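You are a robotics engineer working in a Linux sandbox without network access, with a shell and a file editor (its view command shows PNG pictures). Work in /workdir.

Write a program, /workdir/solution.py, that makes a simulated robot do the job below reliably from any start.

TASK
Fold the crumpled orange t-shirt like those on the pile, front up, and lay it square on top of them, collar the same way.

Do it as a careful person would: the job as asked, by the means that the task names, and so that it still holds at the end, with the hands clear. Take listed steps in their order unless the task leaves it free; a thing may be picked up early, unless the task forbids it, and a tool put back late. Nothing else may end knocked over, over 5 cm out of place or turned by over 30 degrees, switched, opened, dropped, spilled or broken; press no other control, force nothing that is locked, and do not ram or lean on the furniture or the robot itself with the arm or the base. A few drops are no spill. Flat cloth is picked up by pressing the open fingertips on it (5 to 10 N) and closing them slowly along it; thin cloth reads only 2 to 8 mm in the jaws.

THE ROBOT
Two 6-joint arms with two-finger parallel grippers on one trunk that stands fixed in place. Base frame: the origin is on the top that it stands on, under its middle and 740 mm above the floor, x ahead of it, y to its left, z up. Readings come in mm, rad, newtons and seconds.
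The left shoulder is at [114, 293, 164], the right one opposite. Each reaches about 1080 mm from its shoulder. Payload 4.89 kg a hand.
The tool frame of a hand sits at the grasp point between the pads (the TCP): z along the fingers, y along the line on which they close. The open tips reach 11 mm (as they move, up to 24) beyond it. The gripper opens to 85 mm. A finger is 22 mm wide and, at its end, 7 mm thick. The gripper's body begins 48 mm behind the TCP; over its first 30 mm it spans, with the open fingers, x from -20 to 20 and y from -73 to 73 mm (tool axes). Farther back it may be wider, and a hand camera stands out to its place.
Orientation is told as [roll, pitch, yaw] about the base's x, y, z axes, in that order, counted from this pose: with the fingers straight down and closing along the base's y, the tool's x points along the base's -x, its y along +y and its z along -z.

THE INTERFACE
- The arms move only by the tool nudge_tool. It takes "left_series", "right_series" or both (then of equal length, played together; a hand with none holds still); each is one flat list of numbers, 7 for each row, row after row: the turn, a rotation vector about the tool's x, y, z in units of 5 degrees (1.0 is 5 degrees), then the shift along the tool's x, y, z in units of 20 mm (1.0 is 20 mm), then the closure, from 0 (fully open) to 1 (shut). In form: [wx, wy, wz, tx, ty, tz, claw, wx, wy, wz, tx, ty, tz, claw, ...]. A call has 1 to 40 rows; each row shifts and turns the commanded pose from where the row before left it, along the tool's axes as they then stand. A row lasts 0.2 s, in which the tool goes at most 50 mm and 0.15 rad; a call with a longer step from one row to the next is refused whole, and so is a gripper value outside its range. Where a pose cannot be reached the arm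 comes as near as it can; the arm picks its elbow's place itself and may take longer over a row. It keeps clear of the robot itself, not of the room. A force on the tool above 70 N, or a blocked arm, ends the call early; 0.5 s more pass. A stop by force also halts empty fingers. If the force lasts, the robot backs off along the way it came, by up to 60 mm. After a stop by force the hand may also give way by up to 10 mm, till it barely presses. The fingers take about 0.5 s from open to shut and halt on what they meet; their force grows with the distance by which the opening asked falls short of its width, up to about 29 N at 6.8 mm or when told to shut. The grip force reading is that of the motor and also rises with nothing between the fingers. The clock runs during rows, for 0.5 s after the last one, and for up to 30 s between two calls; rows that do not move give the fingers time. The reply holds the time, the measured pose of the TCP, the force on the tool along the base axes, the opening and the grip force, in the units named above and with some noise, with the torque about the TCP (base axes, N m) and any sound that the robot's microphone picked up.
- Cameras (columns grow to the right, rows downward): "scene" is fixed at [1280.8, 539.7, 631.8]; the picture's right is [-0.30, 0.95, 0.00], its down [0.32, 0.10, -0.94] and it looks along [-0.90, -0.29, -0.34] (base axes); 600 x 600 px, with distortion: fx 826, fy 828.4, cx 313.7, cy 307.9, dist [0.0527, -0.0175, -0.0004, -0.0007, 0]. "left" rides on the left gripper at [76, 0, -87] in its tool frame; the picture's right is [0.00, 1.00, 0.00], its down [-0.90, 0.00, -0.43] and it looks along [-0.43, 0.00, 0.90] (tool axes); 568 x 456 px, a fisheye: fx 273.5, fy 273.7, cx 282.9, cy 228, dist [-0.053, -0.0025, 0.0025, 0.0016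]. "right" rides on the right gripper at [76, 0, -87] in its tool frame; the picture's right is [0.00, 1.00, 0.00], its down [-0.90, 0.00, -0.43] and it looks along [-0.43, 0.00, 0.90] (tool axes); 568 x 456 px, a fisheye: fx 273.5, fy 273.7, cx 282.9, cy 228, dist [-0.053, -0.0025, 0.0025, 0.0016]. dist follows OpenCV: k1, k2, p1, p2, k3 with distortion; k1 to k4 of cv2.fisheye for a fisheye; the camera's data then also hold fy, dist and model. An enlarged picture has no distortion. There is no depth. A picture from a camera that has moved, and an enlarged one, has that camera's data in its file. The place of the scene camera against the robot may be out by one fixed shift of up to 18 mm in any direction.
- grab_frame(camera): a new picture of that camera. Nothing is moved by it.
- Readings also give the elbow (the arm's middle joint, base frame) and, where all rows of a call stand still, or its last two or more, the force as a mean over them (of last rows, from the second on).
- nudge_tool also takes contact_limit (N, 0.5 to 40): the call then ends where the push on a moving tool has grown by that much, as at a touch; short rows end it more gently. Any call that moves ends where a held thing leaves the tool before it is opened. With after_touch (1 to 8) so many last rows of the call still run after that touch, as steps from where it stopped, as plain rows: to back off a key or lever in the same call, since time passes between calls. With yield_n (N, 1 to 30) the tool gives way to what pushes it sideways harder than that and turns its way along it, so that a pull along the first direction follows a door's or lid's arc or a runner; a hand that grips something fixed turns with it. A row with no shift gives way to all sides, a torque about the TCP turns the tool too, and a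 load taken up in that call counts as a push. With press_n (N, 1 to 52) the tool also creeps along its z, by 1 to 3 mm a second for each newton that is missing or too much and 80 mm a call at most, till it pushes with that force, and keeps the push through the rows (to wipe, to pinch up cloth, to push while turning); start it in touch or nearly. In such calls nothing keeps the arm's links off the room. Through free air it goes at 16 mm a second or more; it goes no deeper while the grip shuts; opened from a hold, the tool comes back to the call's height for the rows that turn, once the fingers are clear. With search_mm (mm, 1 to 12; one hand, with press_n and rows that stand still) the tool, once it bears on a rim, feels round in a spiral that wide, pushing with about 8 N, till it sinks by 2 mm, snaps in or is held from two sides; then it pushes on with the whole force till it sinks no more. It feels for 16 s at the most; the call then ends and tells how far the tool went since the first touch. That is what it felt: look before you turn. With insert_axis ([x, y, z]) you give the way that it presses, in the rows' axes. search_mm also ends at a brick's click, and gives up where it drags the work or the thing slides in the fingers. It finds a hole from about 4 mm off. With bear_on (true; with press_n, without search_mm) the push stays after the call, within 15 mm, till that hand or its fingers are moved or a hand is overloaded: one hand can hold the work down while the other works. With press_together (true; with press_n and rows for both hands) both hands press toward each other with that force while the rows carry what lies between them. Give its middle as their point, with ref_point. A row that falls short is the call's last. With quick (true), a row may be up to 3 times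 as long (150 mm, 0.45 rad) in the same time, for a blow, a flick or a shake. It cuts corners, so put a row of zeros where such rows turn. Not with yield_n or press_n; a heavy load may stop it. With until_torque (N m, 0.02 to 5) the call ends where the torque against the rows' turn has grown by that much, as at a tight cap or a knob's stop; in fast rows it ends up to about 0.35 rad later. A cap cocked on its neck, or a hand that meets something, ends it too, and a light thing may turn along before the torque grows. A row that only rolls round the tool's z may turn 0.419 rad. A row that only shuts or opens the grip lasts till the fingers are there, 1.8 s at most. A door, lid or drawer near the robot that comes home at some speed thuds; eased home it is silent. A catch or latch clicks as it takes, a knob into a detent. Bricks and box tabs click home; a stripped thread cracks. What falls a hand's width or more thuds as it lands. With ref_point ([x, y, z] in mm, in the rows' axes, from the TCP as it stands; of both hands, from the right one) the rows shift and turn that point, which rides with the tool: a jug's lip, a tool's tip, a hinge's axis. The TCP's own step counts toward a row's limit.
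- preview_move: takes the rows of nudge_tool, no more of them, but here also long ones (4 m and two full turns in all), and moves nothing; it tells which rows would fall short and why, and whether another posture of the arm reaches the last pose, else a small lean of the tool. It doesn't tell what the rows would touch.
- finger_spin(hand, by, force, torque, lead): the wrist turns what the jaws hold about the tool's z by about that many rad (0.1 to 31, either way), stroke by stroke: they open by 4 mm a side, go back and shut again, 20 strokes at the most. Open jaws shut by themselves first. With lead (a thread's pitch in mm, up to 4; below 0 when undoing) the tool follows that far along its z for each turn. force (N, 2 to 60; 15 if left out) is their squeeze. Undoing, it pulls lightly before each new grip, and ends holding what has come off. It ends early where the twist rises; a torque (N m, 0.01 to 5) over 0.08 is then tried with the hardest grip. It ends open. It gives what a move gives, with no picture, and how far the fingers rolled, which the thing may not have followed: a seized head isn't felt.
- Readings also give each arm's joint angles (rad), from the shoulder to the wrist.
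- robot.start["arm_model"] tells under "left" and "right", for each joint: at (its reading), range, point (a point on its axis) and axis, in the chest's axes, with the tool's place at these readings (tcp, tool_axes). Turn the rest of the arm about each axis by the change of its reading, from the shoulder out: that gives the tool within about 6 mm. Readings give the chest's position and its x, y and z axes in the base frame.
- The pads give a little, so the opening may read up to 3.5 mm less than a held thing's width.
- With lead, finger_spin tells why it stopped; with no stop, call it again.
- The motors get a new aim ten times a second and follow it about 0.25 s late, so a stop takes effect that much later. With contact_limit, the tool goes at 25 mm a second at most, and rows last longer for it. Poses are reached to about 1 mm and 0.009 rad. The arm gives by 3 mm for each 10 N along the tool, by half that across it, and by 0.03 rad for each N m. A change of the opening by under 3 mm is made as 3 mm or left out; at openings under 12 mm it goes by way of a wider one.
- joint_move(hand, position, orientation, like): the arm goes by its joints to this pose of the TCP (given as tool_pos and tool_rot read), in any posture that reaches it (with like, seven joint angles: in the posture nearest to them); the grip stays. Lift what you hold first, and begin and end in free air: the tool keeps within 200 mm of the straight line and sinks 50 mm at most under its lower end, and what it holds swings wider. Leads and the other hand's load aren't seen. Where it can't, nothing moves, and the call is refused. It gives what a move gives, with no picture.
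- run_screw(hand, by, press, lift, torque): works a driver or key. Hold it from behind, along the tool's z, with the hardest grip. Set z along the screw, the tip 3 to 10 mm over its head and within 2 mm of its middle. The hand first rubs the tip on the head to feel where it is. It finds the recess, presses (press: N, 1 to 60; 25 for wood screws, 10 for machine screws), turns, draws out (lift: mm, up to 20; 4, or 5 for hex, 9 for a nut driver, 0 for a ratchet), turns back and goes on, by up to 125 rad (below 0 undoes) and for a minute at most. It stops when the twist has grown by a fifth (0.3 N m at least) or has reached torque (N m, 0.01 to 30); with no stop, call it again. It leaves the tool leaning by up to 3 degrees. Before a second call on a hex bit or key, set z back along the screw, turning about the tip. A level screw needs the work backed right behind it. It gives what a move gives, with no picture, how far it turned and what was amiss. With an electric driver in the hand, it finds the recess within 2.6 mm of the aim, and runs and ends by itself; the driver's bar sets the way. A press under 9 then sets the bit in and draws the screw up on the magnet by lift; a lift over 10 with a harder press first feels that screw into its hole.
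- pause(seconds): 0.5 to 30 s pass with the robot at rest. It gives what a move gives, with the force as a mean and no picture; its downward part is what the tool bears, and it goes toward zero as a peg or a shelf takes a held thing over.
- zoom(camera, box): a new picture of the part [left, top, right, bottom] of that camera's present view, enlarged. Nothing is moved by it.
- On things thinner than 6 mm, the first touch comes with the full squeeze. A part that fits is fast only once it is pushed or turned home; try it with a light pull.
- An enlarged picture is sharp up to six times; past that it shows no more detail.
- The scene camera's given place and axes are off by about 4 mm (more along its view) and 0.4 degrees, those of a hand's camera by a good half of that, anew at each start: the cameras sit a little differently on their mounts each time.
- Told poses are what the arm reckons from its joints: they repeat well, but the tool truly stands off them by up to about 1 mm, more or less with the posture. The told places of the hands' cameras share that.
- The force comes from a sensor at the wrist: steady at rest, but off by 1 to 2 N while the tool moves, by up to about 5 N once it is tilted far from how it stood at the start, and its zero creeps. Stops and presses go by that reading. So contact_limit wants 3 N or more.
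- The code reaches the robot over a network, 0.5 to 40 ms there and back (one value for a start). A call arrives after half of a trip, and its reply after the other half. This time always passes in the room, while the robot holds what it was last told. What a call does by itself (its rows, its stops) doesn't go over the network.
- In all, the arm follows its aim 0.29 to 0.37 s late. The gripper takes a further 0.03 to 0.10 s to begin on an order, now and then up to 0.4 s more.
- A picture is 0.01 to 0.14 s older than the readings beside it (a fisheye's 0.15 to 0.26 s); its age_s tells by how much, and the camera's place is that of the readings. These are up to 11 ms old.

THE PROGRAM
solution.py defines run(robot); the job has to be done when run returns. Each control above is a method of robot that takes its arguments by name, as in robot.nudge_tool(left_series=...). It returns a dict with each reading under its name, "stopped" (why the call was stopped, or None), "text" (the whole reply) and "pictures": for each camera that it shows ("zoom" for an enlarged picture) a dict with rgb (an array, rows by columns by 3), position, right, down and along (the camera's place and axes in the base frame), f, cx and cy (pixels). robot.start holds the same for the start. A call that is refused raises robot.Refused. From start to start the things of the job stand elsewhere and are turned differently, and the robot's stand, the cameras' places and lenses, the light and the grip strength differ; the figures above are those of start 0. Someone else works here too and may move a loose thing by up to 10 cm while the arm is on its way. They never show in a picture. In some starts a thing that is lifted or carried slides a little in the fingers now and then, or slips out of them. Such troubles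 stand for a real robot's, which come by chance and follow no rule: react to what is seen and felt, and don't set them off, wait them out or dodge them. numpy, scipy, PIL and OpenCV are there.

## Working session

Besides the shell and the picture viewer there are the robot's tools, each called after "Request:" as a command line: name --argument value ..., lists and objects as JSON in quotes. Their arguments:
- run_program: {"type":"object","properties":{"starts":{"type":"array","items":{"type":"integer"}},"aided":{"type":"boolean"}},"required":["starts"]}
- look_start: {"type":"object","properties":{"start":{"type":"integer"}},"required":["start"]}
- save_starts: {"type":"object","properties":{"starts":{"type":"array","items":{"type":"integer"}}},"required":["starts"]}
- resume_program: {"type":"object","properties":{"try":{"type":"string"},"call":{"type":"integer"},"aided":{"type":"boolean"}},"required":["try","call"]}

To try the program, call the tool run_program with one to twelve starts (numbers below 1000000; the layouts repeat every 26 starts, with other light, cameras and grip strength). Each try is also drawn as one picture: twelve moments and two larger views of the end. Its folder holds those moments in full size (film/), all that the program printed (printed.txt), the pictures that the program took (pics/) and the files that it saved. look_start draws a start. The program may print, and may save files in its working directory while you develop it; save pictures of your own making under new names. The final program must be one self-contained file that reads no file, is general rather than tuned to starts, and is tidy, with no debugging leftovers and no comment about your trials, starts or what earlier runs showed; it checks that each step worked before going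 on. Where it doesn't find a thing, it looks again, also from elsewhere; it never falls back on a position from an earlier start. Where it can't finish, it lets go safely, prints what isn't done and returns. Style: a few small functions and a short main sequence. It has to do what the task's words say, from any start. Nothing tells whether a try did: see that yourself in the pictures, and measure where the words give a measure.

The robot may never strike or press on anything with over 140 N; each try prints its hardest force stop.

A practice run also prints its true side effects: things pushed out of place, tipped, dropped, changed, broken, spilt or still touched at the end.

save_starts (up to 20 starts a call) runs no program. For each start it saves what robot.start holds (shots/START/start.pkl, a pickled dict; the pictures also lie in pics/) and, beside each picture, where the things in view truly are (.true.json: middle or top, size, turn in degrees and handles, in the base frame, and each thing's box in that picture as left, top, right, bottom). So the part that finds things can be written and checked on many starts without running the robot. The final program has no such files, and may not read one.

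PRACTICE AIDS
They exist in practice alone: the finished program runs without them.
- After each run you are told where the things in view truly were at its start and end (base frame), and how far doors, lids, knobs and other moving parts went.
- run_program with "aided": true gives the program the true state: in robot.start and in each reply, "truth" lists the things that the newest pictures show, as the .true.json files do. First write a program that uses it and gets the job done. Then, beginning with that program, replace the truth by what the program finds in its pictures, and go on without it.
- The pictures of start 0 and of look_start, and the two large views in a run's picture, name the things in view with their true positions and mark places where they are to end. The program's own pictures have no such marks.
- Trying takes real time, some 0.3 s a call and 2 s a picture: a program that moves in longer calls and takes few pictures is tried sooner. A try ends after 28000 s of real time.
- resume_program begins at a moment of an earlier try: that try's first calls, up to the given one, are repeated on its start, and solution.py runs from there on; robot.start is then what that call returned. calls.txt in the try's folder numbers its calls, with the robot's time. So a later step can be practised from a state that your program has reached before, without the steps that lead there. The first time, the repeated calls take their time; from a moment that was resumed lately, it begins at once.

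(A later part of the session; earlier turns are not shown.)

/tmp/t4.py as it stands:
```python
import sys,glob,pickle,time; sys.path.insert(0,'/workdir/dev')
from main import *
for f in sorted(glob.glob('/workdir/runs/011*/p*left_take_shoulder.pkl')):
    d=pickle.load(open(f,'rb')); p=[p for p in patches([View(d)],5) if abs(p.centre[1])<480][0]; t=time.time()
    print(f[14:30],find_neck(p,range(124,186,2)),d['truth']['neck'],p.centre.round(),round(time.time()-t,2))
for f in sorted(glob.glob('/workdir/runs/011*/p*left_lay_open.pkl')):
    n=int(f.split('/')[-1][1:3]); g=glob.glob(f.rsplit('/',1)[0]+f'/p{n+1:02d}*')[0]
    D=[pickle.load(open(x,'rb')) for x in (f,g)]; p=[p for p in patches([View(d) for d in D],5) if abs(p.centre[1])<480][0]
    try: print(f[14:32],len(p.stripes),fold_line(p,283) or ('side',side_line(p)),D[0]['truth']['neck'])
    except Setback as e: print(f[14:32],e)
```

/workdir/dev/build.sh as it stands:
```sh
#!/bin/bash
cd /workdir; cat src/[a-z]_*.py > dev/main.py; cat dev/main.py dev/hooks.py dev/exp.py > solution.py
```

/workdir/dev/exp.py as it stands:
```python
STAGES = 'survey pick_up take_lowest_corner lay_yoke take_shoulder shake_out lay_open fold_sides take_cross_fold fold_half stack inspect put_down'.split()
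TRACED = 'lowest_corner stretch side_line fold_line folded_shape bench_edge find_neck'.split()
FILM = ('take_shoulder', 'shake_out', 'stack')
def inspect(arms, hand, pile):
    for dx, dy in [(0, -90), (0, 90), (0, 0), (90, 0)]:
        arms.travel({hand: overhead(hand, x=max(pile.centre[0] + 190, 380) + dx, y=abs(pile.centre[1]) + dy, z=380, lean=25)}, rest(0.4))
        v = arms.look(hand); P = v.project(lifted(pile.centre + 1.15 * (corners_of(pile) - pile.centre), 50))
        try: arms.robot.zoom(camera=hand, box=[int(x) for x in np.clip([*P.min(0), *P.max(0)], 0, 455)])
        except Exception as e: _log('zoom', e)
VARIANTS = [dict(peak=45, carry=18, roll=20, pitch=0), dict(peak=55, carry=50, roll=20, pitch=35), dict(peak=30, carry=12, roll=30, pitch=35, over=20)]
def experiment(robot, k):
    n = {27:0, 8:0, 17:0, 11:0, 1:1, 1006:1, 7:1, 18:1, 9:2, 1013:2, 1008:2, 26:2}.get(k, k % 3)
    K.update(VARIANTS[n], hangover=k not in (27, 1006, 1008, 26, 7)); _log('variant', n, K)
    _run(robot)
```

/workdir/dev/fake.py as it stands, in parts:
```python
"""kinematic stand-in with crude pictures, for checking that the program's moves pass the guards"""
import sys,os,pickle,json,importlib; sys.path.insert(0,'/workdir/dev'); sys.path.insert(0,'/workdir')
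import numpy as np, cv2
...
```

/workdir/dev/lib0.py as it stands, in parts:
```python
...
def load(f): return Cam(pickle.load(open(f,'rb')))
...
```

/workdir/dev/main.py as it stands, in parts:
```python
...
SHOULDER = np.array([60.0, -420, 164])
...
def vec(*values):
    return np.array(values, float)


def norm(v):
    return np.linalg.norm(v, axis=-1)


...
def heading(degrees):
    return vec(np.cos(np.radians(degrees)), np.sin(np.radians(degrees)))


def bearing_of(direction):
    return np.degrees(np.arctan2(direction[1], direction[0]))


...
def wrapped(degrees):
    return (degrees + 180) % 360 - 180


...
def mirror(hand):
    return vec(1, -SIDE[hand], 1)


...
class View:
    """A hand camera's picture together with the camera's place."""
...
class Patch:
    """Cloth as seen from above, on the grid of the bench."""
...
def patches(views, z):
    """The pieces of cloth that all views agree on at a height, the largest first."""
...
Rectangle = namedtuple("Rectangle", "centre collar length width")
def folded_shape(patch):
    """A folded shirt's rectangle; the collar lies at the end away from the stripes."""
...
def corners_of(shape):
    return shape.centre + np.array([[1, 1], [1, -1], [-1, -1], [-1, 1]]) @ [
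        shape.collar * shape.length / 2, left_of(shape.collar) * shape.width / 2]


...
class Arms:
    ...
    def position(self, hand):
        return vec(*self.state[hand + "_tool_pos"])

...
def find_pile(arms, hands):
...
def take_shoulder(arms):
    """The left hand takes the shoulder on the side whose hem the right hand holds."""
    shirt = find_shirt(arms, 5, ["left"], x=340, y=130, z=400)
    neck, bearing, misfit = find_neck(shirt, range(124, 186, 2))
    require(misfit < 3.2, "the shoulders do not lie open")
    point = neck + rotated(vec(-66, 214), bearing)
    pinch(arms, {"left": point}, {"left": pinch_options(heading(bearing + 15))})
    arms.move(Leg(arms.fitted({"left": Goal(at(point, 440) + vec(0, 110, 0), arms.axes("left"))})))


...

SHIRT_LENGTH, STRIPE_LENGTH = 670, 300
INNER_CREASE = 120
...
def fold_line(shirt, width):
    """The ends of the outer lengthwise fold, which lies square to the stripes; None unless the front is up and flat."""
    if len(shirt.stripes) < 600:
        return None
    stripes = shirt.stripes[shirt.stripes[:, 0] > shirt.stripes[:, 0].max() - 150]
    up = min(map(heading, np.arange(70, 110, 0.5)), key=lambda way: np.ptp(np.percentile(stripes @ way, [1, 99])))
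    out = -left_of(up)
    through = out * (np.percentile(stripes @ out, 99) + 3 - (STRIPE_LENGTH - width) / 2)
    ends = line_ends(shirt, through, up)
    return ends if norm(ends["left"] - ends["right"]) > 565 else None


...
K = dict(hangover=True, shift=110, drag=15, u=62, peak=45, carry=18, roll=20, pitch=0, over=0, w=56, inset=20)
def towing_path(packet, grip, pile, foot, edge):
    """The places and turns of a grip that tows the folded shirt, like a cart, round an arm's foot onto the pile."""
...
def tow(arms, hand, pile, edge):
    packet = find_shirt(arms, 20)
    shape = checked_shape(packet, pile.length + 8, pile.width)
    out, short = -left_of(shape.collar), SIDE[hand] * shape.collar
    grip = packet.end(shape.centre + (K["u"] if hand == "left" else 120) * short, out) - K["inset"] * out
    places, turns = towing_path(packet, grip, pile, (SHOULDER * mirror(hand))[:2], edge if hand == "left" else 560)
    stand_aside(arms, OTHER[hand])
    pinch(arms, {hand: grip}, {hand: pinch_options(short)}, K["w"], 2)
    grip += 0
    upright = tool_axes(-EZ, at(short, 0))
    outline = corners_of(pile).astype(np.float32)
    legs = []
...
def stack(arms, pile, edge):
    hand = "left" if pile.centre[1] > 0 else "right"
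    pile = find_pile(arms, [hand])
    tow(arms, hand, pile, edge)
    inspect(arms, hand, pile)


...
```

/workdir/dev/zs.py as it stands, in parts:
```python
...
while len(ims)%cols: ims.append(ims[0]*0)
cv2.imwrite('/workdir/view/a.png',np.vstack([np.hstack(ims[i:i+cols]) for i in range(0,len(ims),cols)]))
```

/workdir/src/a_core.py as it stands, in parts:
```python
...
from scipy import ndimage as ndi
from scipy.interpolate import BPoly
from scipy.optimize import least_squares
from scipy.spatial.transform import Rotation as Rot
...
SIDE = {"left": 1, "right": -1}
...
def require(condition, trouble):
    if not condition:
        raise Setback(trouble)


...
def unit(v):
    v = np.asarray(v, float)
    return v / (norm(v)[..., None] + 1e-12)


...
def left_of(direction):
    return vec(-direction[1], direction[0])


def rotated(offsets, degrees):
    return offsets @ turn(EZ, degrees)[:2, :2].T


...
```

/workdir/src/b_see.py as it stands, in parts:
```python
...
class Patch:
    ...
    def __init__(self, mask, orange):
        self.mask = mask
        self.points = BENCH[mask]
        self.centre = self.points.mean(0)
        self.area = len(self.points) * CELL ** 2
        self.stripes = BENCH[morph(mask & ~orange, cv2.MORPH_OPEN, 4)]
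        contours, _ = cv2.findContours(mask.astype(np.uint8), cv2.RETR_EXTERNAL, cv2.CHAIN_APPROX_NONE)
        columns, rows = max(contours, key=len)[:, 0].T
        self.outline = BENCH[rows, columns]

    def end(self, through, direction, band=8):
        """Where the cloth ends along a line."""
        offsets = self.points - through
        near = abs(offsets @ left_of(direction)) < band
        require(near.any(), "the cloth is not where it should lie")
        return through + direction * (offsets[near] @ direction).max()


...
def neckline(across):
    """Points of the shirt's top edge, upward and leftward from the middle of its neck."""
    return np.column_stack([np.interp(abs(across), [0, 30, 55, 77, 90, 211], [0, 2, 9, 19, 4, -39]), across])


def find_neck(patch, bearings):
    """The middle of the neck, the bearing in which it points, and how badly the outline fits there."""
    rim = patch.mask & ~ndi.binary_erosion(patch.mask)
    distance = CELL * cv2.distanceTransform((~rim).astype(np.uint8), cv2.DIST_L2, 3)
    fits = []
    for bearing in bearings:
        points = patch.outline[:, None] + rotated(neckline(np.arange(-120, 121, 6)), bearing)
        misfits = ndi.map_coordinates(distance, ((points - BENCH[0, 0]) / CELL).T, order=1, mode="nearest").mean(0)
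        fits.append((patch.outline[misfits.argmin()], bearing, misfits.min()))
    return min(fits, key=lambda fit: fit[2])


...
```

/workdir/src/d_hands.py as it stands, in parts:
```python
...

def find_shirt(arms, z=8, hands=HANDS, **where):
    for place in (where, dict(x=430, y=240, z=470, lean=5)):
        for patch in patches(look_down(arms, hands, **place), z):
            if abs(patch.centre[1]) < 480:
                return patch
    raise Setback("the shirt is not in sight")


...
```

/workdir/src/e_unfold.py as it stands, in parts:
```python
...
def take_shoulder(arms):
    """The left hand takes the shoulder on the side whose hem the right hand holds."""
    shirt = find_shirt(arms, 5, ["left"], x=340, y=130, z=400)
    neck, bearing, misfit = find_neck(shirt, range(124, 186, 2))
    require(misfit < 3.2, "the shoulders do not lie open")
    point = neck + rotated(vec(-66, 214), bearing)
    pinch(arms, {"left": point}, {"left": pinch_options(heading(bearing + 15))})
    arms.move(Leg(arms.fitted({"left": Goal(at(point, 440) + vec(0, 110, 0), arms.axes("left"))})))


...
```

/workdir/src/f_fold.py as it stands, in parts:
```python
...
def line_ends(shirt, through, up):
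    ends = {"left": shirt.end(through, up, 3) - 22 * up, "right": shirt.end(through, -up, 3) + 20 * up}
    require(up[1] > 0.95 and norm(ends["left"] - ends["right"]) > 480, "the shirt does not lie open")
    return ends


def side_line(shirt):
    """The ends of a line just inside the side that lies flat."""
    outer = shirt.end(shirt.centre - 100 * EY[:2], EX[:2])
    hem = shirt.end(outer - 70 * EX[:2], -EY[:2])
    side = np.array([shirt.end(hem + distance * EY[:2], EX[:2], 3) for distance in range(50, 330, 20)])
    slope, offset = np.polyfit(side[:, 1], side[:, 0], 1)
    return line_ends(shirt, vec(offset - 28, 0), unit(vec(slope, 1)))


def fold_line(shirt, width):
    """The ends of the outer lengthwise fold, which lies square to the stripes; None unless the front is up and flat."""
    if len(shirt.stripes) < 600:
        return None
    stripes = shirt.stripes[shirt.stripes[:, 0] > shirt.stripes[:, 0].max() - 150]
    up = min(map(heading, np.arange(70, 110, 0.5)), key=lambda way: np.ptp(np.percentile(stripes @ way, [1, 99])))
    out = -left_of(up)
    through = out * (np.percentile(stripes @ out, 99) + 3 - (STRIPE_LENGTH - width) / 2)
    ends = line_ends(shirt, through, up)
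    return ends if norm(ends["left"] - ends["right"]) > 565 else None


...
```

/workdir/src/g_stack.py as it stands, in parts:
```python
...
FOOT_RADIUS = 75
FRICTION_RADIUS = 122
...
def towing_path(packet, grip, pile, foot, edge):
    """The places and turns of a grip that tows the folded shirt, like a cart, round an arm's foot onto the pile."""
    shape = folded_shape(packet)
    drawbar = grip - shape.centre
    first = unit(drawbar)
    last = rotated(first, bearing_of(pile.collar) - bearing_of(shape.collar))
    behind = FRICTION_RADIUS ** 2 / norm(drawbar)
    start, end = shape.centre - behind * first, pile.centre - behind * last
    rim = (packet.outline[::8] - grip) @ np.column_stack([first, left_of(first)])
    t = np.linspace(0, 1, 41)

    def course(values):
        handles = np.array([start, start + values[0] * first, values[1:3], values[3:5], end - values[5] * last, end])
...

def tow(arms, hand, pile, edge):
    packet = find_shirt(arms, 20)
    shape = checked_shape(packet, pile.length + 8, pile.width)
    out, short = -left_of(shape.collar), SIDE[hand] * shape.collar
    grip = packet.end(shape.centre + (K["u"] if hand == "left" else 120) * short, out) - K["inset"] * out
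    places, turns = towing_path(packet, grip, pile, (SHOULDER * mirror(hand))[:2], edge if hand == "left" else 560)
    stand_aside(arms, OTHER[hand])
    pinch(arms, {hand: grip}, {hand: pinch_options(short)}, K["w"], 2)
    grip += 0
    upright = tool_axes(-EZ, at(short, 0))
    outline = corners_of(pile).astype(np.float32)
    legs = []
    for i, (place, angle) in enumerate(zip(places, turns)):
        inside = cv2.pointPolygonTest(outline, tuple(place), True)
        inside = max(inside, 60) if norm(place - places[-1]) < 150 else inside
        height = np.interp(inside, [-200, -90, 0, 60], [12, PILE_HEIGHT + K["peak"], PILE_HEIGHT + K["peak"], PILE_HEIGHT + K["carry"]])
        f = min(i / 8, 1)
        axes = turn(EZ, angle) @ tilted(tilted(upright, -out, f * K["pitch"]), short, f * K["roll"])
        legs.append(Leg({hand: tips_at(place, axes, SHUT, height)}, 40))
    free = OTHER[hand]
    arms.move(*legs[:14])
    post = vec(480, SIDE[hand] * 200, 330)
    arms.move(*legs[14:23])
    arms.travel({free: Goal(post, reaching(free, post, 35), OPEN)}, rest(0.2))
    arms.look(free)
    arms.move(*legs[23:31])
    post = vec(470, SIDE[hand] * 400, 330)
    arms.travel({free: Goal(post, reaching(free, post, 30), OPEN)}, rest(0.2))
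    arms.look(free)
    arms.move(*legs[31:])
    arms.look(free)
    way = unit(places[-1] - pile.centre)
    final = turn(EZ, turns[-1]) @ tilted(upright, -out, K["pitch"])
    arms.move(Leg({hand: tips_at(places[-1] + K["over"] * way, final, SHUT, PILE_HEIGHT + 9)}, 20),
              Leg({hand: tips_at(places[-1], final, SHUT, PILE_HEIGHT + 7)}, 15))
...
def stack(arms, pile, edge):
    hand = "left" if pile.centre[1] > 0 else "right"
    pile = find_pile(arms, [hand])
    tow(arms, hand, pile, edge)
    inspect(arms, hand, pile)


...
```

```bash
cd /workdir && cat > dev/sub.py <<'P'
def sub(f,a,b,n=1):
    f='/workdir/'+f; s=open(f).read(); assert a in s,(f,a); open(f,'w').write(s.replace(a,b,n))
P
python - <<'P'
import sys; sys.path.insert(0,'dev')
from sub import sub
sub('src/b_see.py','        self.mask = mask\n','        self.mask, self.orange = mask, mask & orange\n')
sub('src/b_see.py','rim = patch.mask & ~ndi.binary_erosion(patch.mask)','rim = patch.orange & ~ndi.binary_erosion(patch.orange)')
sub('src/b_see.py','def find_neck(patch, bearings):','def find_neck(patch, bearings, across):')
sub('src/b_see.py','patch.outline[:, None] + rotated(neckline(np.arange(-120, 121, 6)), bearing)','BENCH[rim][:, None] + rotated(neckline(across), bearing)')
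sub('src/b_see.py','patch.outline[misfits.argmin()]','BENCH[rim][misfits.argmin()]')
sub('src/b_see.py','order=1, mode="nearest").mean(0)','order=1, mode="nearest")\n        misfits = np.sqrt((misfits ** 2).mean(0))')
sub('src/e_unfold.py','range(124, 186, 2))','range(134, 178, 2), np.arange(0, 200, 4))')
sub('src/d_hands.py','def find_shirt(arms, z=8,','def find_shirt(arms, height=8,')
sub('src/d_hands.py','**place), z):','**place), height):')
sub('src/f_fold.py','''    outer = shirt.end(''','''    require(np.ptp(shirt.points[shirt.points[:, 1] < shirt.points[:, 1].min() + 150, 0]) > 180, "the shirt does not lie open")
    outer = shirt.end(''')
sub('src/f_fold.py','''    ends = line_ends(shirt, through, up)
''','''    hem = shirt.end(through + 30 * out, -up, 3) - shirt.end(through - 60 * out, -up, 3)
    ends = line_ends(shirt, through, unit(up + left_of(unit(hem))))
''')
P
dev/build.sh; sed -i 's/range(124,186,2))/range(134,178,2),np.arange(0,200,4))/' /tmp/t4.py; python /tmp/t4.py | sed 's/array//g; s/\(\.[0-9]\)[0-9]*/\1/g'; time python dev/fake.py 27 8 1 1006 9 1013 11 23 19 | cut -c1-400
```

```text
011_start1/p10_l (([266.,  26.]), 162, np.float32(1.0)) [259.0, 17.0, 2.0] [ 450. -359.] 0.1
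011_start10/p10_ (([264.,  28.]), 156, np.float32(1.4)) [260.0, 22.0, 2.0] [ 448. -358.] 0.1
011_start1006/p1 (([250.,  62.]), 158, np.float32(1.2)) [246.0, 56.0, 2.0] [ 400. -313.] 0.1
011_start1008/p1 (([262.,  14.]), 158, np.float32(1.2)) [258.0, 12.0, 2.0] [ 445. -343.] 0.1
011_start1015/p1 (([244.,  42.]), 156, np.float32(1.1)) [246.0, 38.0, 2.0] [ 411. -298.] 0.1
011_start14/p10_ (([246., 106.]), 152, np.float32(1.3)) [238.0, 95.0, 2.0] [ 379. -244.] 0.1
011_start17/p10_ (([252.,  68.]), 156, np.float32(1.5)) [249.0, 61.0, 2.0] [ 429. -309.] 0.1
011_start18/p10_ (([356., 188.]), 162, np.float32(2.3)) [416.0, -71.0, -41.0] [ 432. -445.] 0.1
011_start27/p10_ (([274.,   6.]), 158, np.float32(2.9)) [271.0, 1.0, 2.0] [ 444. -385.] 0.1
011_start1/p15_lef the shirt does not lie open
011_start1/p21_lef 4784 {'left': ([442.8, 255.8]), 'right': ([ 402.0, -320.2])} [293.0, 313.0, 2.0]
011_start10/p15_le the shirt does not lie open
011_start1006/p15_ the shirt does not lie open
011_start1006/p21_ the shirt does not lie open
011_start1008/p15_ the shirt does not lie open
011_start1008/p21_ the shirt does not lie open
011_start1015/p15_ 0 ('side', {'left': ([448.4, 295.9]), 'right': ([ 437.6, -258.0])}) [217.0, 363.0, 2.0]
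011_start1015/p21_ 4170 {'left': ([390.0, 300.0]), 'right': ([ 370.2, -292.0 ])} [257.0, 340.0, 2.0]
011_start14/p15_le 132 ('side', {'left': ([381.8, 330.0]), 'right': ([ 391.0 , -248.0])}) [232.0, 372.0, 2.0]
011_start14/p21_le 1607 {'left': ([274.8, 286.0]), 'right': ([ 267.0, -312.0])} [131.0, 329.0, 2.0]
011_start17/p15_le 0 ('side', {'left': ([453.3, 300.0]), 'right': ([ 440.8, -250.0])}) [216.0, 368.0, 2.0]
011_start17/p21_le 4305 {'left': ([409.2, 288.0]), 'right': ([ 387.2, -300.1])} [265.0, 328.0, 2.0]
011_start18/p15_le the shirt does not lie open
011_start27/p15_le the shirt does not lie open
27 465 inspect END 180.6
8 410 inspect END 178.6
1 465 inspect END 180.4
1006 410 inspect END 179.8
9 465 inspect END 180.4
1013 410 inspect END 179.4
Starting again: an arm has no room for a move
11 685 fold_half END 140.2   !! an arm has no room for a move ('right', 'back', 33, '0/12', array([ 227. , -148.9,  166.8]), array([ 0.6, -0.4,  2.4,  1.9,  1.6,  0.6])) ('between', np.float64(-30.2122458575064))
Starting again: an arm has no room for a move
23 685 fold_half END 140.2   !! an arm has no room for a move ('right', 'back', 33, '0/12', array([ 227. , -148.9,  166.8]), array([ 0.6, -0.4,  2.4,  1.9,  1.6,  0.6])) ('between', np.float64(-30.2122458575064))
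Starting again: an arm has no room for a move
19 365 stack END 164.4   !! an arm has no room for a move ('left', 'joint', -999, '19/25', array([176.7, 537.3, 113.1]), array([nan, nan, nan, nan, nan, nan])) ('between', np.float64(nan))
real	0m57.023s
user	0m54.099s
sys	0m2.613s
```

```bash
cd /workdir && python - <<'P'
import sys; sys.path.insert(0,'dev')
from sub import sub
sub('src/e_unfold.py','np.arange(0, 200, 4))','np.arange(0, 180, 4))')
sub('src/e_unfold.py','misfit < 3.2,','misfit < 3.2 and neck[0] < arms.position("right")[0] - 80,')
sub('src/f_fold.py','''    through = out * (np.percentile(stripes @ out, 99) + 3 - (STRIPE_LENGTH - width) / 2)
''','''    neck, _, misfit = find_neck(shirt, range(80, 101, 2), np.arange(-140, -20, 4))
    through = neck + out * width / 2
''')
sub('src/f_fold.py','> 565 else None','> 565 and misfit < 3 else None')
sub('src/f_fold.py','SHIRT_LENGTH, STRIPE_LENGTH = 670, 300','SHIRT_LENGTH = 670')
sub('src/g_stack.py','''    packet = find_shirt(arms, 20)
''','''    packet = find_shirt(arms, 20)
    pile = find_pile(arms, [hand])
''')
sub('src/g_stack.py','''    pile = find_pile(arms, [hand])
    tow(''','''    tow(''')
P
dev/build.sh; sed -i 's/np.arange(0,200,4)/np.arange(0,180,4)/' /tmp/t4.py; python /tmp/t4.py | sed 's/array//g; s/\(\.[0-9]\)[0-9]*/\1/g' | grep -v "not lie"; python dev/fake.py 11 23 27| cut -c1-400
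cat > dev/towplot.py <<'P'
import sys,glob,pickle,time; sys.path.insert(0,'/workdir/dev')
from main import *
d=pickle.load(open('/workdir/runs/015_start1015/p03_left_.pkl','rb')); p0=[p for p in patches([View(d)],20) if abs(p.centre[1])<480][0]
ims=[]
for E,pc,ang,hand in [(465,(264,724),180,'left'),(465,(264,674),180,'left'),(410,(210,724),180,'left'),(410,(210,674),180,'left'),(365,(165,724),180,'left'),(560,(135,-665),0,'right')]:
    sh=(-17,3); p=Patch(np.roll(p0.mask,sh,(0,1)),np.roll(p0.orange,sh,(0,1))); s=folded_shape(p); out=-left_of(s.collar)
    g=p.end(s.centre+(K['u'] if hand=='left' else -120)*s.collar,out)-20*out; pile=Rectangle(vec(*pc),heading(ang),355,283); foot=(SHOULDER*mirror(hand))[:2]
    t=time.time(); P,T=towing_path(p,g,pile,foot,E); dt=time.time()-t
    st=wrapped(bearing_of(np.gradient(P,axis=0).T)-T-bearing_of(g-s.centre)); S=np.array([a+rotated(p.outline-g,b) for a,b in zip(P,T)])
    print(E,pc,s.centre.round(),round(s.length),round(s.width),'t',round(dt,2),'over',round(S[...,0].max()-E),'foot',round(norm(S-foot).min()),'grip-foot',round(norm(P-foot).min()),'steer',st[::4].round())
    im=np.full((330,600,3),255,np.uint8); o=250 if hand=='left' else 900
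    f=lambda a:(np.asarray(a)[...,::-1]/2+[o/2,30]).astype(np.int32)
    cv2.line(im,tuple(f([E,-1000])),tuple(f([E,1000])),(0,0,0)); cv2.circle(im,tuple(f(foot)),37,(0,0,0)); cv2.polylines(im,[f(corners_of(pile))],1,(0,150,0),2)
    for x in S[::8]: cv2.polylines(im,[f(x)],1,(0,120,255))
    cv2.polylines(im,[f(P)],0,(255,0,0)); ims.append(im)
cv2.imwrite('/workdir/view/a.png',np.vstack([np.hstack(ims[:3]),np.hstack(ims[3:])]))
P
python dev/towplot.py
```

```text
011_start1/p10_l (([266.,  26.]), 162, np.float32(1.0)) [259.0, 17.0, 2.0] [ 450. -359.] 0.1
011_start10/p10_ (([264.,  28.]), 156, np.float32(1.3)) [260.0, 22.0, 2.0] [ 448. -358.] 0.1
011_start1006/p1 (([250.,  62.]), 158, np.float32(1.2)) [246.0, 56.0, 2.0] [ 400. -313.] 0.1
011_start1008/p1 (([262.,  14.]), 158, np.float32(1.1)) [258.0, 12.0, 2.0] [ 445. -343.] 0.1
011_start1015/p1 (([244.,  42.]), 156, np.float32(1.1)) [246.0, 38.0, 2.0] [ 411. -298.] 0.1
011_start14/p10_ (([246., 106.]), 152, np.float32(1.3)) [238.0, 95.0, 2.0] [ 379. -244.] 0.1
011_start17/p10_ (([254.,  70.]), 154, np.float32(1.1)) [249.0, 61.0, 2.0] [ 429. -309.] 0.1
011_start18/p10_ (([356., 188.]), 162, np.float32(2.3)) [416.0, -71.0, -41.0] [ 432. -445.] 0.1
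011_start27/p10_ (([276.,  10.]), 156, np.float32(2.6)) [271.0, 1.0, 2.0] [ 444. -385.] 0.1
011_start1/p21_lef 4784 {'left': ([293.3, 276.0]), 'right': ([ 310.4 , -308.0])} [293.0, 313.0, 2.0]
011_start1015/p15_ 0 ('side', {'left': ([448.4, 295.9]), 'right': ([ 437.6, -258.0])}) [217.0, 363.0, 2.0]
011_start1015/p21_ 4170 {'left': ([392.5, 299.9]), 'right': ([ 378.3, -292.0])} [257.0, 340.0, 2.0]
011_start14/p15_le 132 ('side', {'left': ([381.8, 330.0]), 'right': ([ 391.0 , -248.0])}) [232.0, 372.0, 2.0]
011_start14/p21_le 1607 {'left': ([276.9, 285.9]), 'right': ([ 269.1, -312.0 ])} [131.0, 329.0, 2.0]
011_start17/p15_le 0 ('side', {'left': ([453.3, 300.0]), 'right': ([ 440.8, -250.0])}) [216.0, 368.0, 2.0]
011_start17/p21_le 4305 {'left': ([406.2, 289.9]), 'right': ([ 384.2, -300.0])} [265.0, 328.0, 2.0]
011_start18/p15_le the cloth is not where it should lie
Starting again: an arm has no room for a move
11 685 stack END 161.8   !! an arm has no room for a move ('left', 'fore', 83, '1/4', array([ 486.4, -340.5,  338.8]), array([0.9, 0.7, 0.9, 2.1, 1.6, 0. ])) ('between', np.float64(-20.88975440666953))
Starting again: an arm has no room for a move
23 685 stack END 161.8   !! an arm has no room for a move ('left', 'fore', 83, '1/4', array([ 486.4, -340.5,  338.8]), array([0.9, 0.7, 0.9, 2.1, 1.6, 0. ])) ('between', np.float64(-17.915647112284425))
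27 465 inspect END 180.0
465 (264, 724) [260.  50.] 358 285 t 0.04 over 104 foot 91 grip-foot 303 steer [ 2. 41. 46. 49. 41. 23. 11.  9. 15. 30. 44.]
465 (264, 674) [260.  50.] 358 285 t 0.03 over 106 foot 99 grip-foot 318 steer [ 3. 40. 44. 47. 41. 28. 17. 14. 19. 32. 44.]
410 (210, 724) [260.  50.] 358 285 t 0.04 over 146 foot 75 grip-foot 305 steer [11. 45. 37. 30. 23. 19. 19. 24. 40.  7. 15.]
410 (210, 674) [260.  50.] 358 285 t 0.04 over 135 foot 71 grip-foot 298 steer [57. 41. 27. 21. 22. 27. 32. 30. 23. 17. -2.]
365 (165, 724) [260.  50.] 358 285 t 0.03 over 191 foot 66 grip-foot 301 steer [  0.  45.  37.  32.  28.  26.  30.  40.  32. -36.  -8.]
560 (135, -665) [260.  50.] 358 285 t 0.03 over -31 foot 59 grip-foot 217 steer [-45. -62.  -9.  42.  21. -12. -34. -46. -44. -34.  58.]
```

View /workdir/view/a.png

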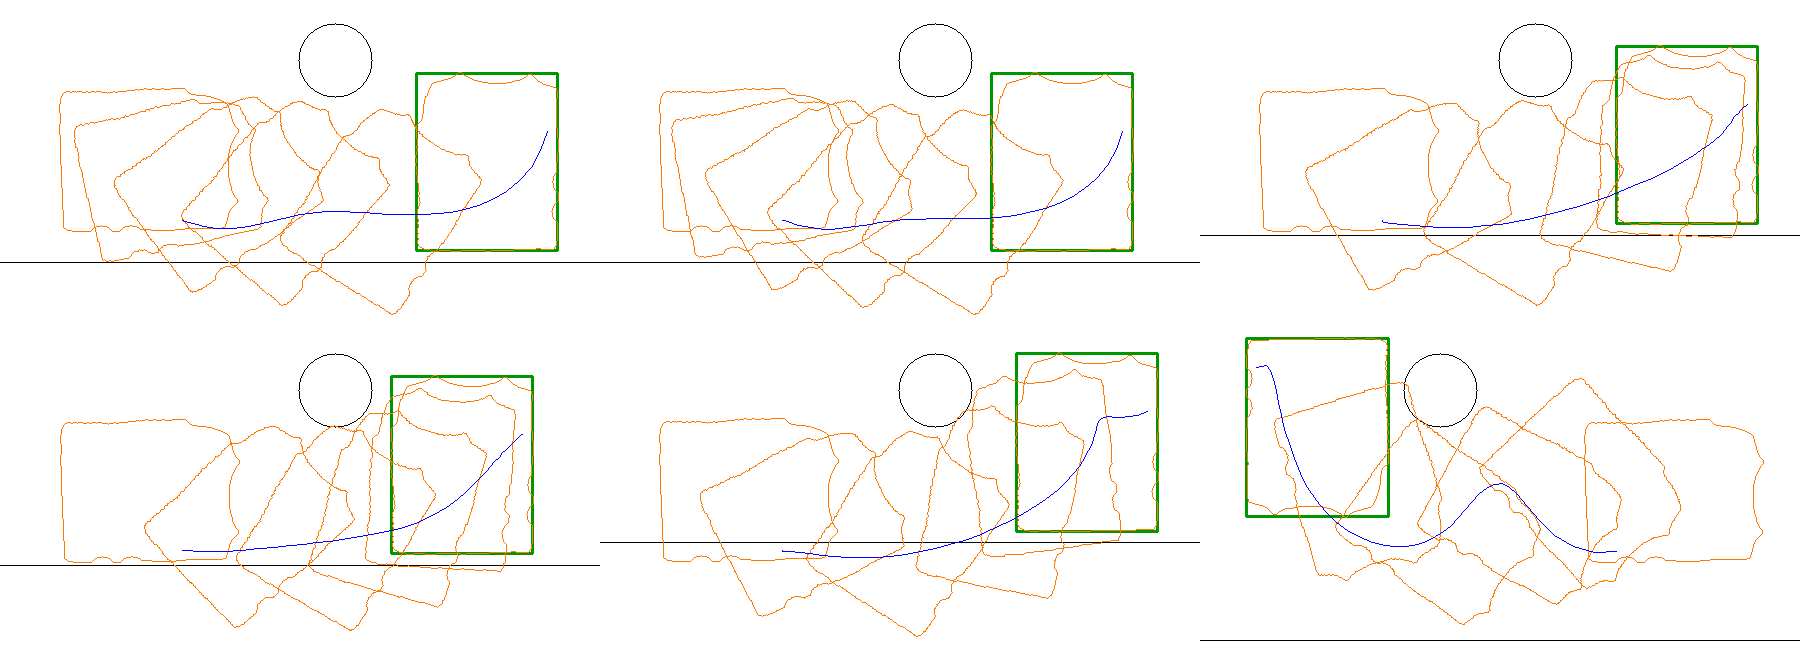

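```bash
cd /workdir && python - <<'P'
import sys,re; sys.path.insert(0,'dev')
from sub import sub
sub('src/f_fold.py','''    neck, _, misfit = find_neck(shirt, range(80, 101, 2), np.arange(-140, -20, 4))
    through = neck + out * width / 2
''','''    through = out * (np.percentile(stripes @ out, 99) + 3 - (STRIPE_LENGTH - width) / 2) + up * (stripes @ up).mean()
''')
sub('src/f_fold.py','> 565 and misfit < 3 else None','> 565 else None')
sub('src/f_fold.py','SHIRT_LENGTH = 670','SHIRT_LENGTH, STRIPE_LENGTH = 670, 300')
sub('src/a_core.py','from scipy.interpolate import BPoly\n','')
s=open('src/g_stack.py').read()
a=s.index('    first = unit(drawbar)'); b=s.index('def tow(')
s=s[:a]+'''    wheelbase = norm(drawbar) + FRICTION_RADIUS ** 2 / norm(drawbar)
    swing = wrapped(bearing_of(pile.collar) - bearing_of(shape.collar))
    target = pile.centre + rotated(drawbar, swing)
    rim = packet.outline[::8] - grip
    t = np.linspace(0, 1, 40)

    def course(plan):
        step, steering = plan[0], np.interp(t, np.linspace(0, 1, len(plan) - 1), plan[1:])
        rates = np.degrees(step * np.sin(np.radians(steering)) / wheelbase)
        turns = np.cumsum(rates)
        return grip + step * np.cumsum(heading(bearing_of(drawbar) + turns - rates / 2 + steering).T, 0), turns, steering

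    def faults(plan):
        places, turns, steering = course(plan)
        swept = places[:, None] + rim @ np.stack([heading(turns).T, heading(turns + 90).T], 1)
        overhang = np.maximum(swept[..., 0] - edge, 0).max(1)
        brush = np.maximum(FOOT_RADIUS - norm(swept - foot).min(1), 0)
        return np.concatenate([steering * np.interp(t, [0.6, 1], [1.5, 4]), 6 * np.maximum(abs(steering) - 42, 0), overhang,
                               12 * brush, 60 * (places[-1] - target), [150 * (turns[-1] - swing)]])

    guess = [norm(target - grip) / 36] + [swing / 3] * 7
    return course(least_squares(faults, guess, ftol=1e-5, max_nfev=60).x)[:2]


'''+s[b:]
s=s.replace("    grip += 0\n","").replace("    post = vec(470, SIDE[hand] * 400, 330)","    post = vec(470, 400 if hand == 'left' else -200, 330)")
open('src/g_stack.py','w').write(s)
P
dev/build.sh; python dev/towplot.py; python dev/fake.py 11 23 27 8 1 1006 9 1013 19| cut -c1-400; python /tmp/t4.py | sed 's/array//g; s/\(\.[0-9]\)[0-9]*/\1/g' | grep p21
```

```text
465 (264, 724) [260.  50.] 358 285 t 0.01 over 112 foot 102 grip-foot 320 steer [46. 44. 39. 27. 16. 10. 18. 25. 30. 34.]
465 (264, 674) [260.  50.] 358 285 t 0.01 over 114 foot 109 grip-foot 333 steer [45. 43. 38. 26. 20. 18. 24. 28. 31. 34.]
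410 (210, 724) [260.  50.] 358 285 t 0.02 over 130 foot 70 grip-foot 283 steer [51. 47. 42. 34. 18.  9. 23. 25. 21. 25.]
410 (210, 674) [260.  50.] 358 285 t 0.02 over 131 foot 71 grip-foot 278 steer [51. 47. 44. 40. 18.  5. 26. 32. 29. 24.]
365 (165, 724) [260.  50.] 358 285 t 0.02 over 173 foot 67 grip-foot 281 steer [56. 51. 41. 25. 14. 12. 35. 39. 30.  3.]
560 (135, -665) [260.  50.] 358 285 t 0.04 over -22 foot 66 grip-foot 280 steer [-49. -46. -27.  12.  -3. -23. -35. -42. -45. -26.]
11 685 inspect END 177.6
23 685 inspect END 178.0
27 465 inspect END 179.4
8 410 inspect END 177.8
1 465 inspect END 179.2
1006 410 inspect END 178.6
9 465 inspect END 179.2
1013 410 inspect END 178.6
Starting again: the shoulders do not lie open
Starting again: the shoulders do not lie open
19 365 take_shoulder END 79.8   !! the shoulders do not lie open   !! the shoulders do not lie open
011_start1/p21_lef 4784 {'left': ([441.1, 256.0]), 'right': ([ 400.3, -320.2])} [293.0, 313.0, 2.0]
011_start1006/p21_ the shirt does not lie open
011_start1008/p21_ the shirt does not lie open
011_start1015/p21_ 4170 {'left': ([394.6, 298.0]), 'right': ([ 374.9, -292.0])} [257.0, 340.0, 2.0]
011_start14/p21_le 1607 {'left': ([276.1, 285.9]), 'right': ([ 268.2, -312.0])} [131.0, 329.0, 2.0]
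011_start17/p21_le 4305 {'left': ([410.9, 288.0 ]), 'right': ([ 389.0, -300.0])} [265.0, 328.0, 2.0]
```

View /workdir/view/a.png

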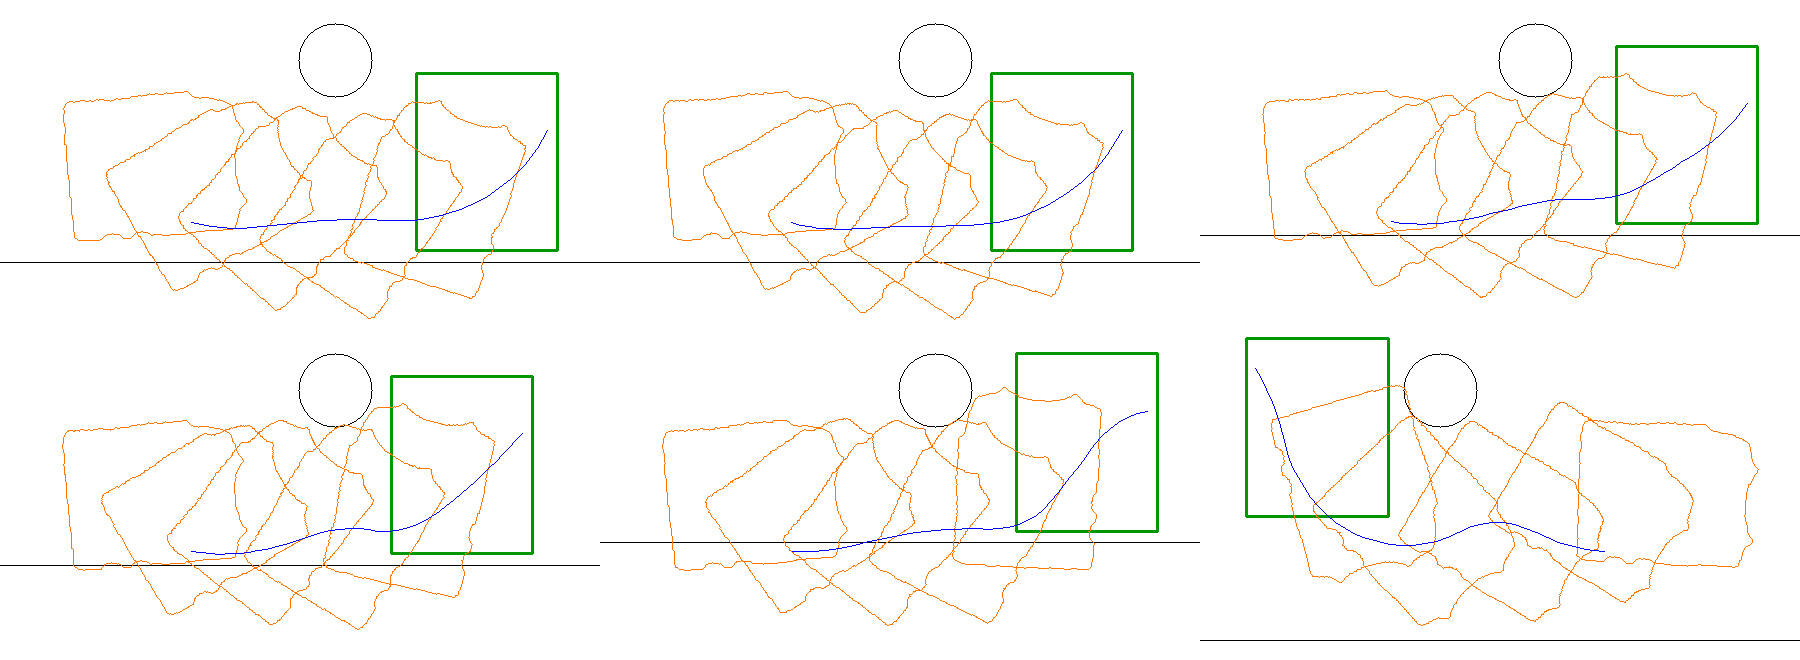

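```bash
cd /workdir && python - <<'P'
import sys,re; sys.path.insert(0,'dev')
from sub import sub
sub('src/g_stack.py','    rim = packet.outline[::8] - grip\n','    swing -= np.sign(swing) * K.get("lag", 0)\n    rim = packet.outline[::8] - grip\n')
sub('dev/exp.py',"VARIANTS = [dict(peak=45, carry=18, roll=20, pitch=0), dict(peak=55, carry=50, roll=20, pitch=35), dict(peak=30, carry=12, roll=30, pitch=35, over=20)]",
"VARIANTS = [dict(u=62, lag=8, peak=45, carry=18, roll=20, pitch=0), dict(u=30, lag=4, peak=60, carry=45, roll=20, pitch=35), dict(u=45, lag=6, peak=35, carry=12, roll=30, pitch=35, over=20)]")
P
dev/build.sh; python dev/fake.py 27 8 17 11 1 1006 7 18 9 1013 1008 26| cut -c1-400
```

```text
27 465 inspect END 179.4
8 410 inspect END 177.8
17 465 inspect END 179.2
11 685 inspect END 177.6
1 465 inspect END 179.0
1006 410 inspect END 178.2
7 465 inspect END 179.0
18 410 inspect END 178.2
9 465 inspect END 179.2
1013 410 inspect END 178.4
1008 465 inspect END 180.0
26 410 inspect END 178.8
```

Request:
run_program --starts '[27,8,17,11,1,1006,7,18,9,1013,1008,26]' --aided true

```text
start 27: the program ran to its end; ended at 99 s after 61 calls; force stops 0; side effects: ww tee is still touched; picture: runs/017_start27/film.png
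truly, at the start (base frame, mm): orange t-shirt middle [245.0, 21.0, 41.0], its own corners (two of the hem, then the upper outer ends) [[281.0, 12.0, 2.0], [353.0, 74.0, 2.0], [227.0, 77.0, 1.0], [342.0, -94.0, 1.0]], the middle of its top edge [236.0, 26.0, 3.0], 14% lying open
truly, at the end (base frame, mm): orange t-shirt middle [305.0, 100.0, 688.0], its own corners (two of the hem, then the upper outer ends) [[301.0, 69.0, 302.0], [342.0, 132.0, 395.0], [341.0, 131.0, 859.0], [397.0, 43.0, 598.0]], the middle of its top edge [347.0, 97.0, 972.0], 6% lying open
truly, parts that move: lunch box lid turns from 0 (shut) to 105 (open) degrees: -0 at the start, -0 to -0 on the way, -0 at the end
Starting again: the shirt does not lie open
Starting again: an arm has no room for a move

start 8: the program ran to its end; ended at 99 s after 56 calls; force stops 0; side effects: ww tee is still touched; picture: runs/017_start8/film.png
truly, at the start (base frame, mm): orange t-shirt middle [185.0, 113.0, 41.0], its own corners (two of the hem, then the upper outer ends) [[220.0, 103.0, 2.0], [295.0, 160.0, 2.0], [170.0, 171.0, 1.0], [274.0, -7.0, 1.0]], the middle of its top edge [176.0, 119.0, 3.0], 14% lying open; folded orange t-shirt middle [211.0, 724.0, 29.0], turned 91.0 degrees
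truly, at the end (base frame, mm): orange t-shirt middle [230.0, 22.0, 59.0], its own corners (two of the hem, then the upper outer ends) [[170.0, -336.0, 105.0], [430.0, -281.0, -49.0], [431.0, 237.0, -75.0], [201.0, 131.0, 39.0]], the middle of its top edge [162.0, 329.0, 85.0], 59% lying open; lunch box lid middle [-202.0, -339.0, 67.0], turned to -0.0 degrees (shut 0.0, open 105.0); lunch box middle [-205.0, -340.0, 22.0], turned 102.0 degrees
truly, parts that move: lunch box lid turns from 0 (shut) to 105 (open) degrees: -0 at the start, -0 to -0 on the way, -0 at the end
Starting again: an arm fell short

start 17: the program ran to its end; ended at 152 s after 83 calls; force stops 0; side effects: ww tee is still touched; picture: runs/017_start17/film.png
truly, at the start (base frame, mm): orange t-shirt middle [225.0, 95.0, 41.0], its own corners (two of the hem, then the upper outer ends) [[259.0, 79.0, 2.0], [341.0, 126.0, 2.0], [219.0, 154.0, 1.0], [296.0, -36.0, 1.0]], the middle of its top edge [217.0, 102.0, 3.0], 14% lying open
truly, at the end (base frame, mm): orange t-shirt middle [229.0, 36.0, 48.0], its own corners (two of the hem, then the upper outer ends) [[167.0, -325.0, 75.0], [390.0, -323.0, 14.0], [489.0, 199.0, -26.0], [248.0, 215.0, 5.0]], the middle of its top edge [168.0, 343.0, 53.0], 57% lying open; lunch box lid middle [-152.0, -389.0, 67.0], turned to -0.0 degrees (shut 0.0, open 105.0); lunch box middle [-155.0, -390.0, 22.0], turned 102.0 degrees; folded orange t-shirt middle [244.0, 669.0, 9.0], turned 89.0 degrees; folded orange t-shirt middle [261.0, 674.0, 29.0], turned 91.0 degrees
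truly, parts that move: lunch box lid turns from 0 (shut) to 105 (open) degrees: -0 at the start, -0 to -0 on the way, -0 at the end
Starting again: an arm fell short

start 11: the program ran to its end; ended at 67 s after 42 calls; force stops 0; side effects: ww tee is still touched; picture: runs/017_start11/film.png
truly, at the start (base frame, mm): orange t-shirt middle [187.0, -9.0, 41.0], its own corners (two of the hem, then the upper outer ends) [[149.0, -10.0, 2.0], [96.0, -87.0, 2.0], [218.0, -59.0, 1.0], [65.0, 78.0, 1.0]], the middle of its top edge [197.0, -11.0, 3.0], 14% lying open; lunch box lid middle [552.0, 390.0, 67.0], turned to -0.0 degrees (shut 0.0, open 105.0); lunch box middle [555.0, 390.0, 22.0], turned -78.0 degrees
truly, at the end (base frame, mm): orange t-shirt middle [298.0, -106.0, 574.0], its own corners (two of the hem, then the upper outer ends) [[348.0, -198.0, 592.0], [319.0, -134.0, 1030.0], [265.0, -121.0, 480.0], [234.0, -77.0, 250.0]], the middle of its top edge [252.0, -136.0, 330.0], 9% lying open
truly, parts that move: lunch box lid turns from 0 (shut) to 105 (open) degrees: -0 at the start, -0 to -0 on the way, -0 at the end
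Starting again: the shoulders do not lie open
Starting again: the hanging shirt is not in sight

start 1: the program ran to its end; ended at 80 s after 47 calls; force stops 0; side effects: none; picture: runs/017_start1/film.png
truly, at the start (base frame, mm): orange t-shirt middle [245.0, 20.0, 41.0], its own corners (two of the hem, then the upper outer ends) [[281.0, 12.0, 2.0], [353.0, 74.0, 2.0], [227.0, 77.0, 1.0], [342.0, -94.0, 1.0]], the middle of its top edge [236.0, 26.0, 3.0], 14% lying open
truly, at the end (base frame, mm): orange t-shirt middle [279.0, 56.0, 0.0], its own corners (two of the hem, then the upper outer ends) [[428.0, -309.0, 2.0], [179.0, -280.0, 16.0], [98.0, 240.0, 1.0], [499.0, 187.0, -138.0]], the middle of its top edge [271.0, 355.0, 2.0], 63% lying open
truly, parts that move: lunch box lid turns from 0 (shut) to 105 (open) degrees: -0 at the start, -0 to -0 on the way, -0 at the end
Starting again: the shirt does not lie open

start 1006: the program ran to its end; ended at 74 s after 41 calls; force stops 0; side effects: ww tee is still touched; picture: runs/017_start1006/film.png
truly, at the start (base frame, mm): orange t-shirt middle [210.0, 135.0, 41.0], its own corners (two of the hem, then the upper outer ends) [[241.0, 114.0, 2.0], [330.0, 145.0, 2.0], [214.0, 194.0, 1.0], [258.0, -7.0, 1.0]], the middle of its top edge [204.0, 143.0, 3.0], 14% lying open; folded orange t-shirt middle [211.0, 724.0, 29.0], turned 91.0 degrees; folded orange t-shirt middle [194.0, 719.0, 9.0], turned 89.0 degrees
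truly, at the end (base frame, mm): orange t-shirt middle [306.0, -101.0, 580.0], its own corners (two of the hem, then the upper outer ends) [[333.0, -45.0, 600.0], [291.0, -139.0, 1041.0], [274.0, -83.0, 481.0], [365.0, -49.0, 248.0]], the middle of its top edge [196.0, -107.0, 337.0], 8% lying open
Starting again: the shoulders do not lie open
Starting again: a move was stopped: stopped in row 21 (left hand): the arm was blocked (forearm on something outside); the commanded pose is now the measured one

start 7: the program ran to its end; ended at 87 s after 54 calls; force stops 0; side effects: ww tee is still touched; picture: runs/017_start7/film.png
truly, at the start (base frame, mm): orange t-shirt middle [218.0, 92.0, 41.0], its own corners (two of the hem, then the upper outer ends) [[248.0, 70.0, 2.0], [338.0, 98.0, 2.0], [224.0, 151.0, 1.0], [260.0, -51.0, 1.0]], the middle of its top edge [211.0, 101.0, 3.0], 14% lying open
truly, at the end (base frame, mm): orange t-shirt middle [383.0, -177.0, 81.0], its own corners (two of the hem, then the upper outer ends) [[424.0, -202.0, 2.0], [405.0, -354.0, 412.0], [283.0, -315.0, 1.0], [444.0, 72.0, 25.0]], the middle of its top edge [269.0, -28.0, 2.0], 28% lying open
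Starting again: the shoulders do not lie open

start 18: the program ran to its end; ended at 120 s after 70 calls; force stops 0; side effects: ww tee is still touched; picture: runs/017_start18/film.png
truly, at the start (base frame, mm): orange t-shirt middle [210.0, 135.0, 41.0], its own corners (two of the hem, then the upper outer ends) [[241.0, 114.0, 2.0], [330.0, 145.0, 2.0], [214.0, 194.0, 1.0], [258.0, -7.0, 1.0]], the middle of its top edge [204.0, 143.0, 3.0], 14% lying open; folded orange t-shirt middle [212.0, 724.0, 29.0], turned 91.0 degrees; folded orange t-shirt middle [194.0, 719.0, 9.0], turned 89.0 degrees
truly, at the end (base frame, mm): orange t-shirt middle [329.0, 28.0, 439.0], its own corners (two of the hem, then the upper outer ends) [[332.0, -341.0, 482.0], [319.0, -321.0, 252.0], [318.0, 205.0, 170.0], [347.0, 195.0, 351.0]], the middle of its top edge [321.0, 342.0, 517.0], 8% lying open
truly, parts that move: lunch box lid turns from 0 (shut) to 105 (open) degrees: -0 at the start, -0 to -0 on the way, -0 at the end
Starting again: the shoulders do not lie open
Starting again: an arm has no room for a move

start 9: the program ran to its end; ended at 72 s after 42 calls; force stops 0; side effects: ww tee is still touched; picture: runs/017_start9/film.png
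truly, at the start (base frame, mm): orange t-shirt middle [267.0, 93.0, 41.0], its own corners (two of the hem, then the upper outer ends) [[299.0, 74.0, 2.0], [386.0, 113.0, 2.0], [267.0, 153.0, 1.0], [326.0, -44.0, 1.0]], the middle of its top edge [260.0, 101.0, 3.0], 14% lying open
truly, at the end (base frame, mm): orange t-shirt middle [320.0, -98.0, 578.0], its own corners (two of the hem, then the upper outer ends) [[367.0, -173.0, 604.0], [291.0, -138.0, 1043.0], [316.0, -95.0, 470.0], [292.0, -32.0, 247.0]], the middle of its top edge [248.0, -143.0, 326.0], 7% lying open; lunch box lid middle [-152.0, -389.0, 67.0], turned to -0.0 degrees (shut 0.0, open 105.0); lunch box middle [-155.0, -390.0, 22.0], turned 102.0 degrees
truly, parts that move: lunch box lid turns from 0 (shut) to 105 (open) degrees: -0 at the start, -0 to -0 on the way, -0 at the end
Starting again: the shoulders do not lie open
Starting again: the hanging shirt is not in sight

start 1013: the program ran to its end; ended at 89 s after 52 calls; force stops 0; side effects: ww tee is still touched; picture: runs/017_start1013/film.png
truly, at the start (base frame, mm): orange t-shirt middle [242.0, 87.0, 41.0], its own corners (two of the hem, then the upper outer ends) [[273.0, 66.0, 2.0], [361.0, 101.0, 2.0], [244.0, 146.0, 1.0], [294.0, -53.0, 1.0]], the middle of its top edge [235.0, 95.0, 3.0], 14% lying open
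truly, at the end (base frame, mm): orange t-shirt middle [364.0, -131.0, 77.0], its own corners (two of the hem, then the upper outer ends) [[377.0, -276.0, 2.0], [379.0, -340.0, 404.0], [255.0, -265.0, 1.0], [446.0, 184.0, 2.0]], the middle of its top edge [275.0, 25.0, 2.0], 26% lying open
Starting again: the shoulders do not lie open
Starting again: the shoulders do not lie open

start 1008: the program ran to its end; ended at 158 s after 76 calls; force stops 0; side effects: none; picture: runs/017_start1008/film.png
truly, at the start (base frame, mm): orange t-shirt middle [269.0, 92.0, 41.0], its own corners (two of the hem, then the upper outer ends) [[306.0, 89.0, 2.0], [368.0, 160.0, 2.0], [243.0, 146.0, 1.0], [380.0, -7.0, 1.0]], the middle of its top edge [259.0, 96.0, 3.0], 14% lying open
truly, at the end (base frame, mm): orange t-shirt middle [279.0, 17.0, 14.0], its own corners (two of the hem, then the upper outer ends) [[204.0, 75.0, 2.0], [366.0, 76.0, 2.0], [242.0, 95.0, 34.0], [306.0, 82.0, 21.0]], the middle of its top edge [266.0, 193.0, 2.0], 29% lying open; folded orange t-shirt middle [262.0, 674.0, 29.0], turned 91.0 degrees
truly, parts that move: lunch box lid turns from 0 (shut) to 105 (open) degrees: -0 at the start, -0 to -0 on the way, -0 at the end
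Starting again: a fold did not come out square

start 26: the program ran to its end; ended at 95 s after 52 calls; force stops 0; side effects: none; picture: runs/017_start26/film.png
truly, at the start (base frame, mm): orange t-shirt middle [235.0, 122.0, 41.0], its own corners (two of the hem, then the upper outer ends) [[269.0, 109.0, 2.0], [349.0, 159.0, 2.0], [225.0, 181.0, 1.0], [313.0, -5.0, 1.0]], the middle of its top edge [226.0, 129.0, 3.0], 14% lying open
truly, at the end (base frame, mm): orange t-shirt middle [266.0, 43.0, -3.0], its own corners (two of the hem, then the upper outer ends) [[321.0, -253.0, 2.0], [177.0, -295.0, 15.0], [110.0, 212.0, 1.0], [421.0, 171.0, -176.0]], the middle of its top edge [261.0, 347.0, 2.0], 54% lying open
truly, parts that move: lunch box lid turns from 0 (shut) to 105 (open) degrees: -0 at the start, -0 to -0 on the way, -0 at the end
Starting again: the shirt does not lie open
```

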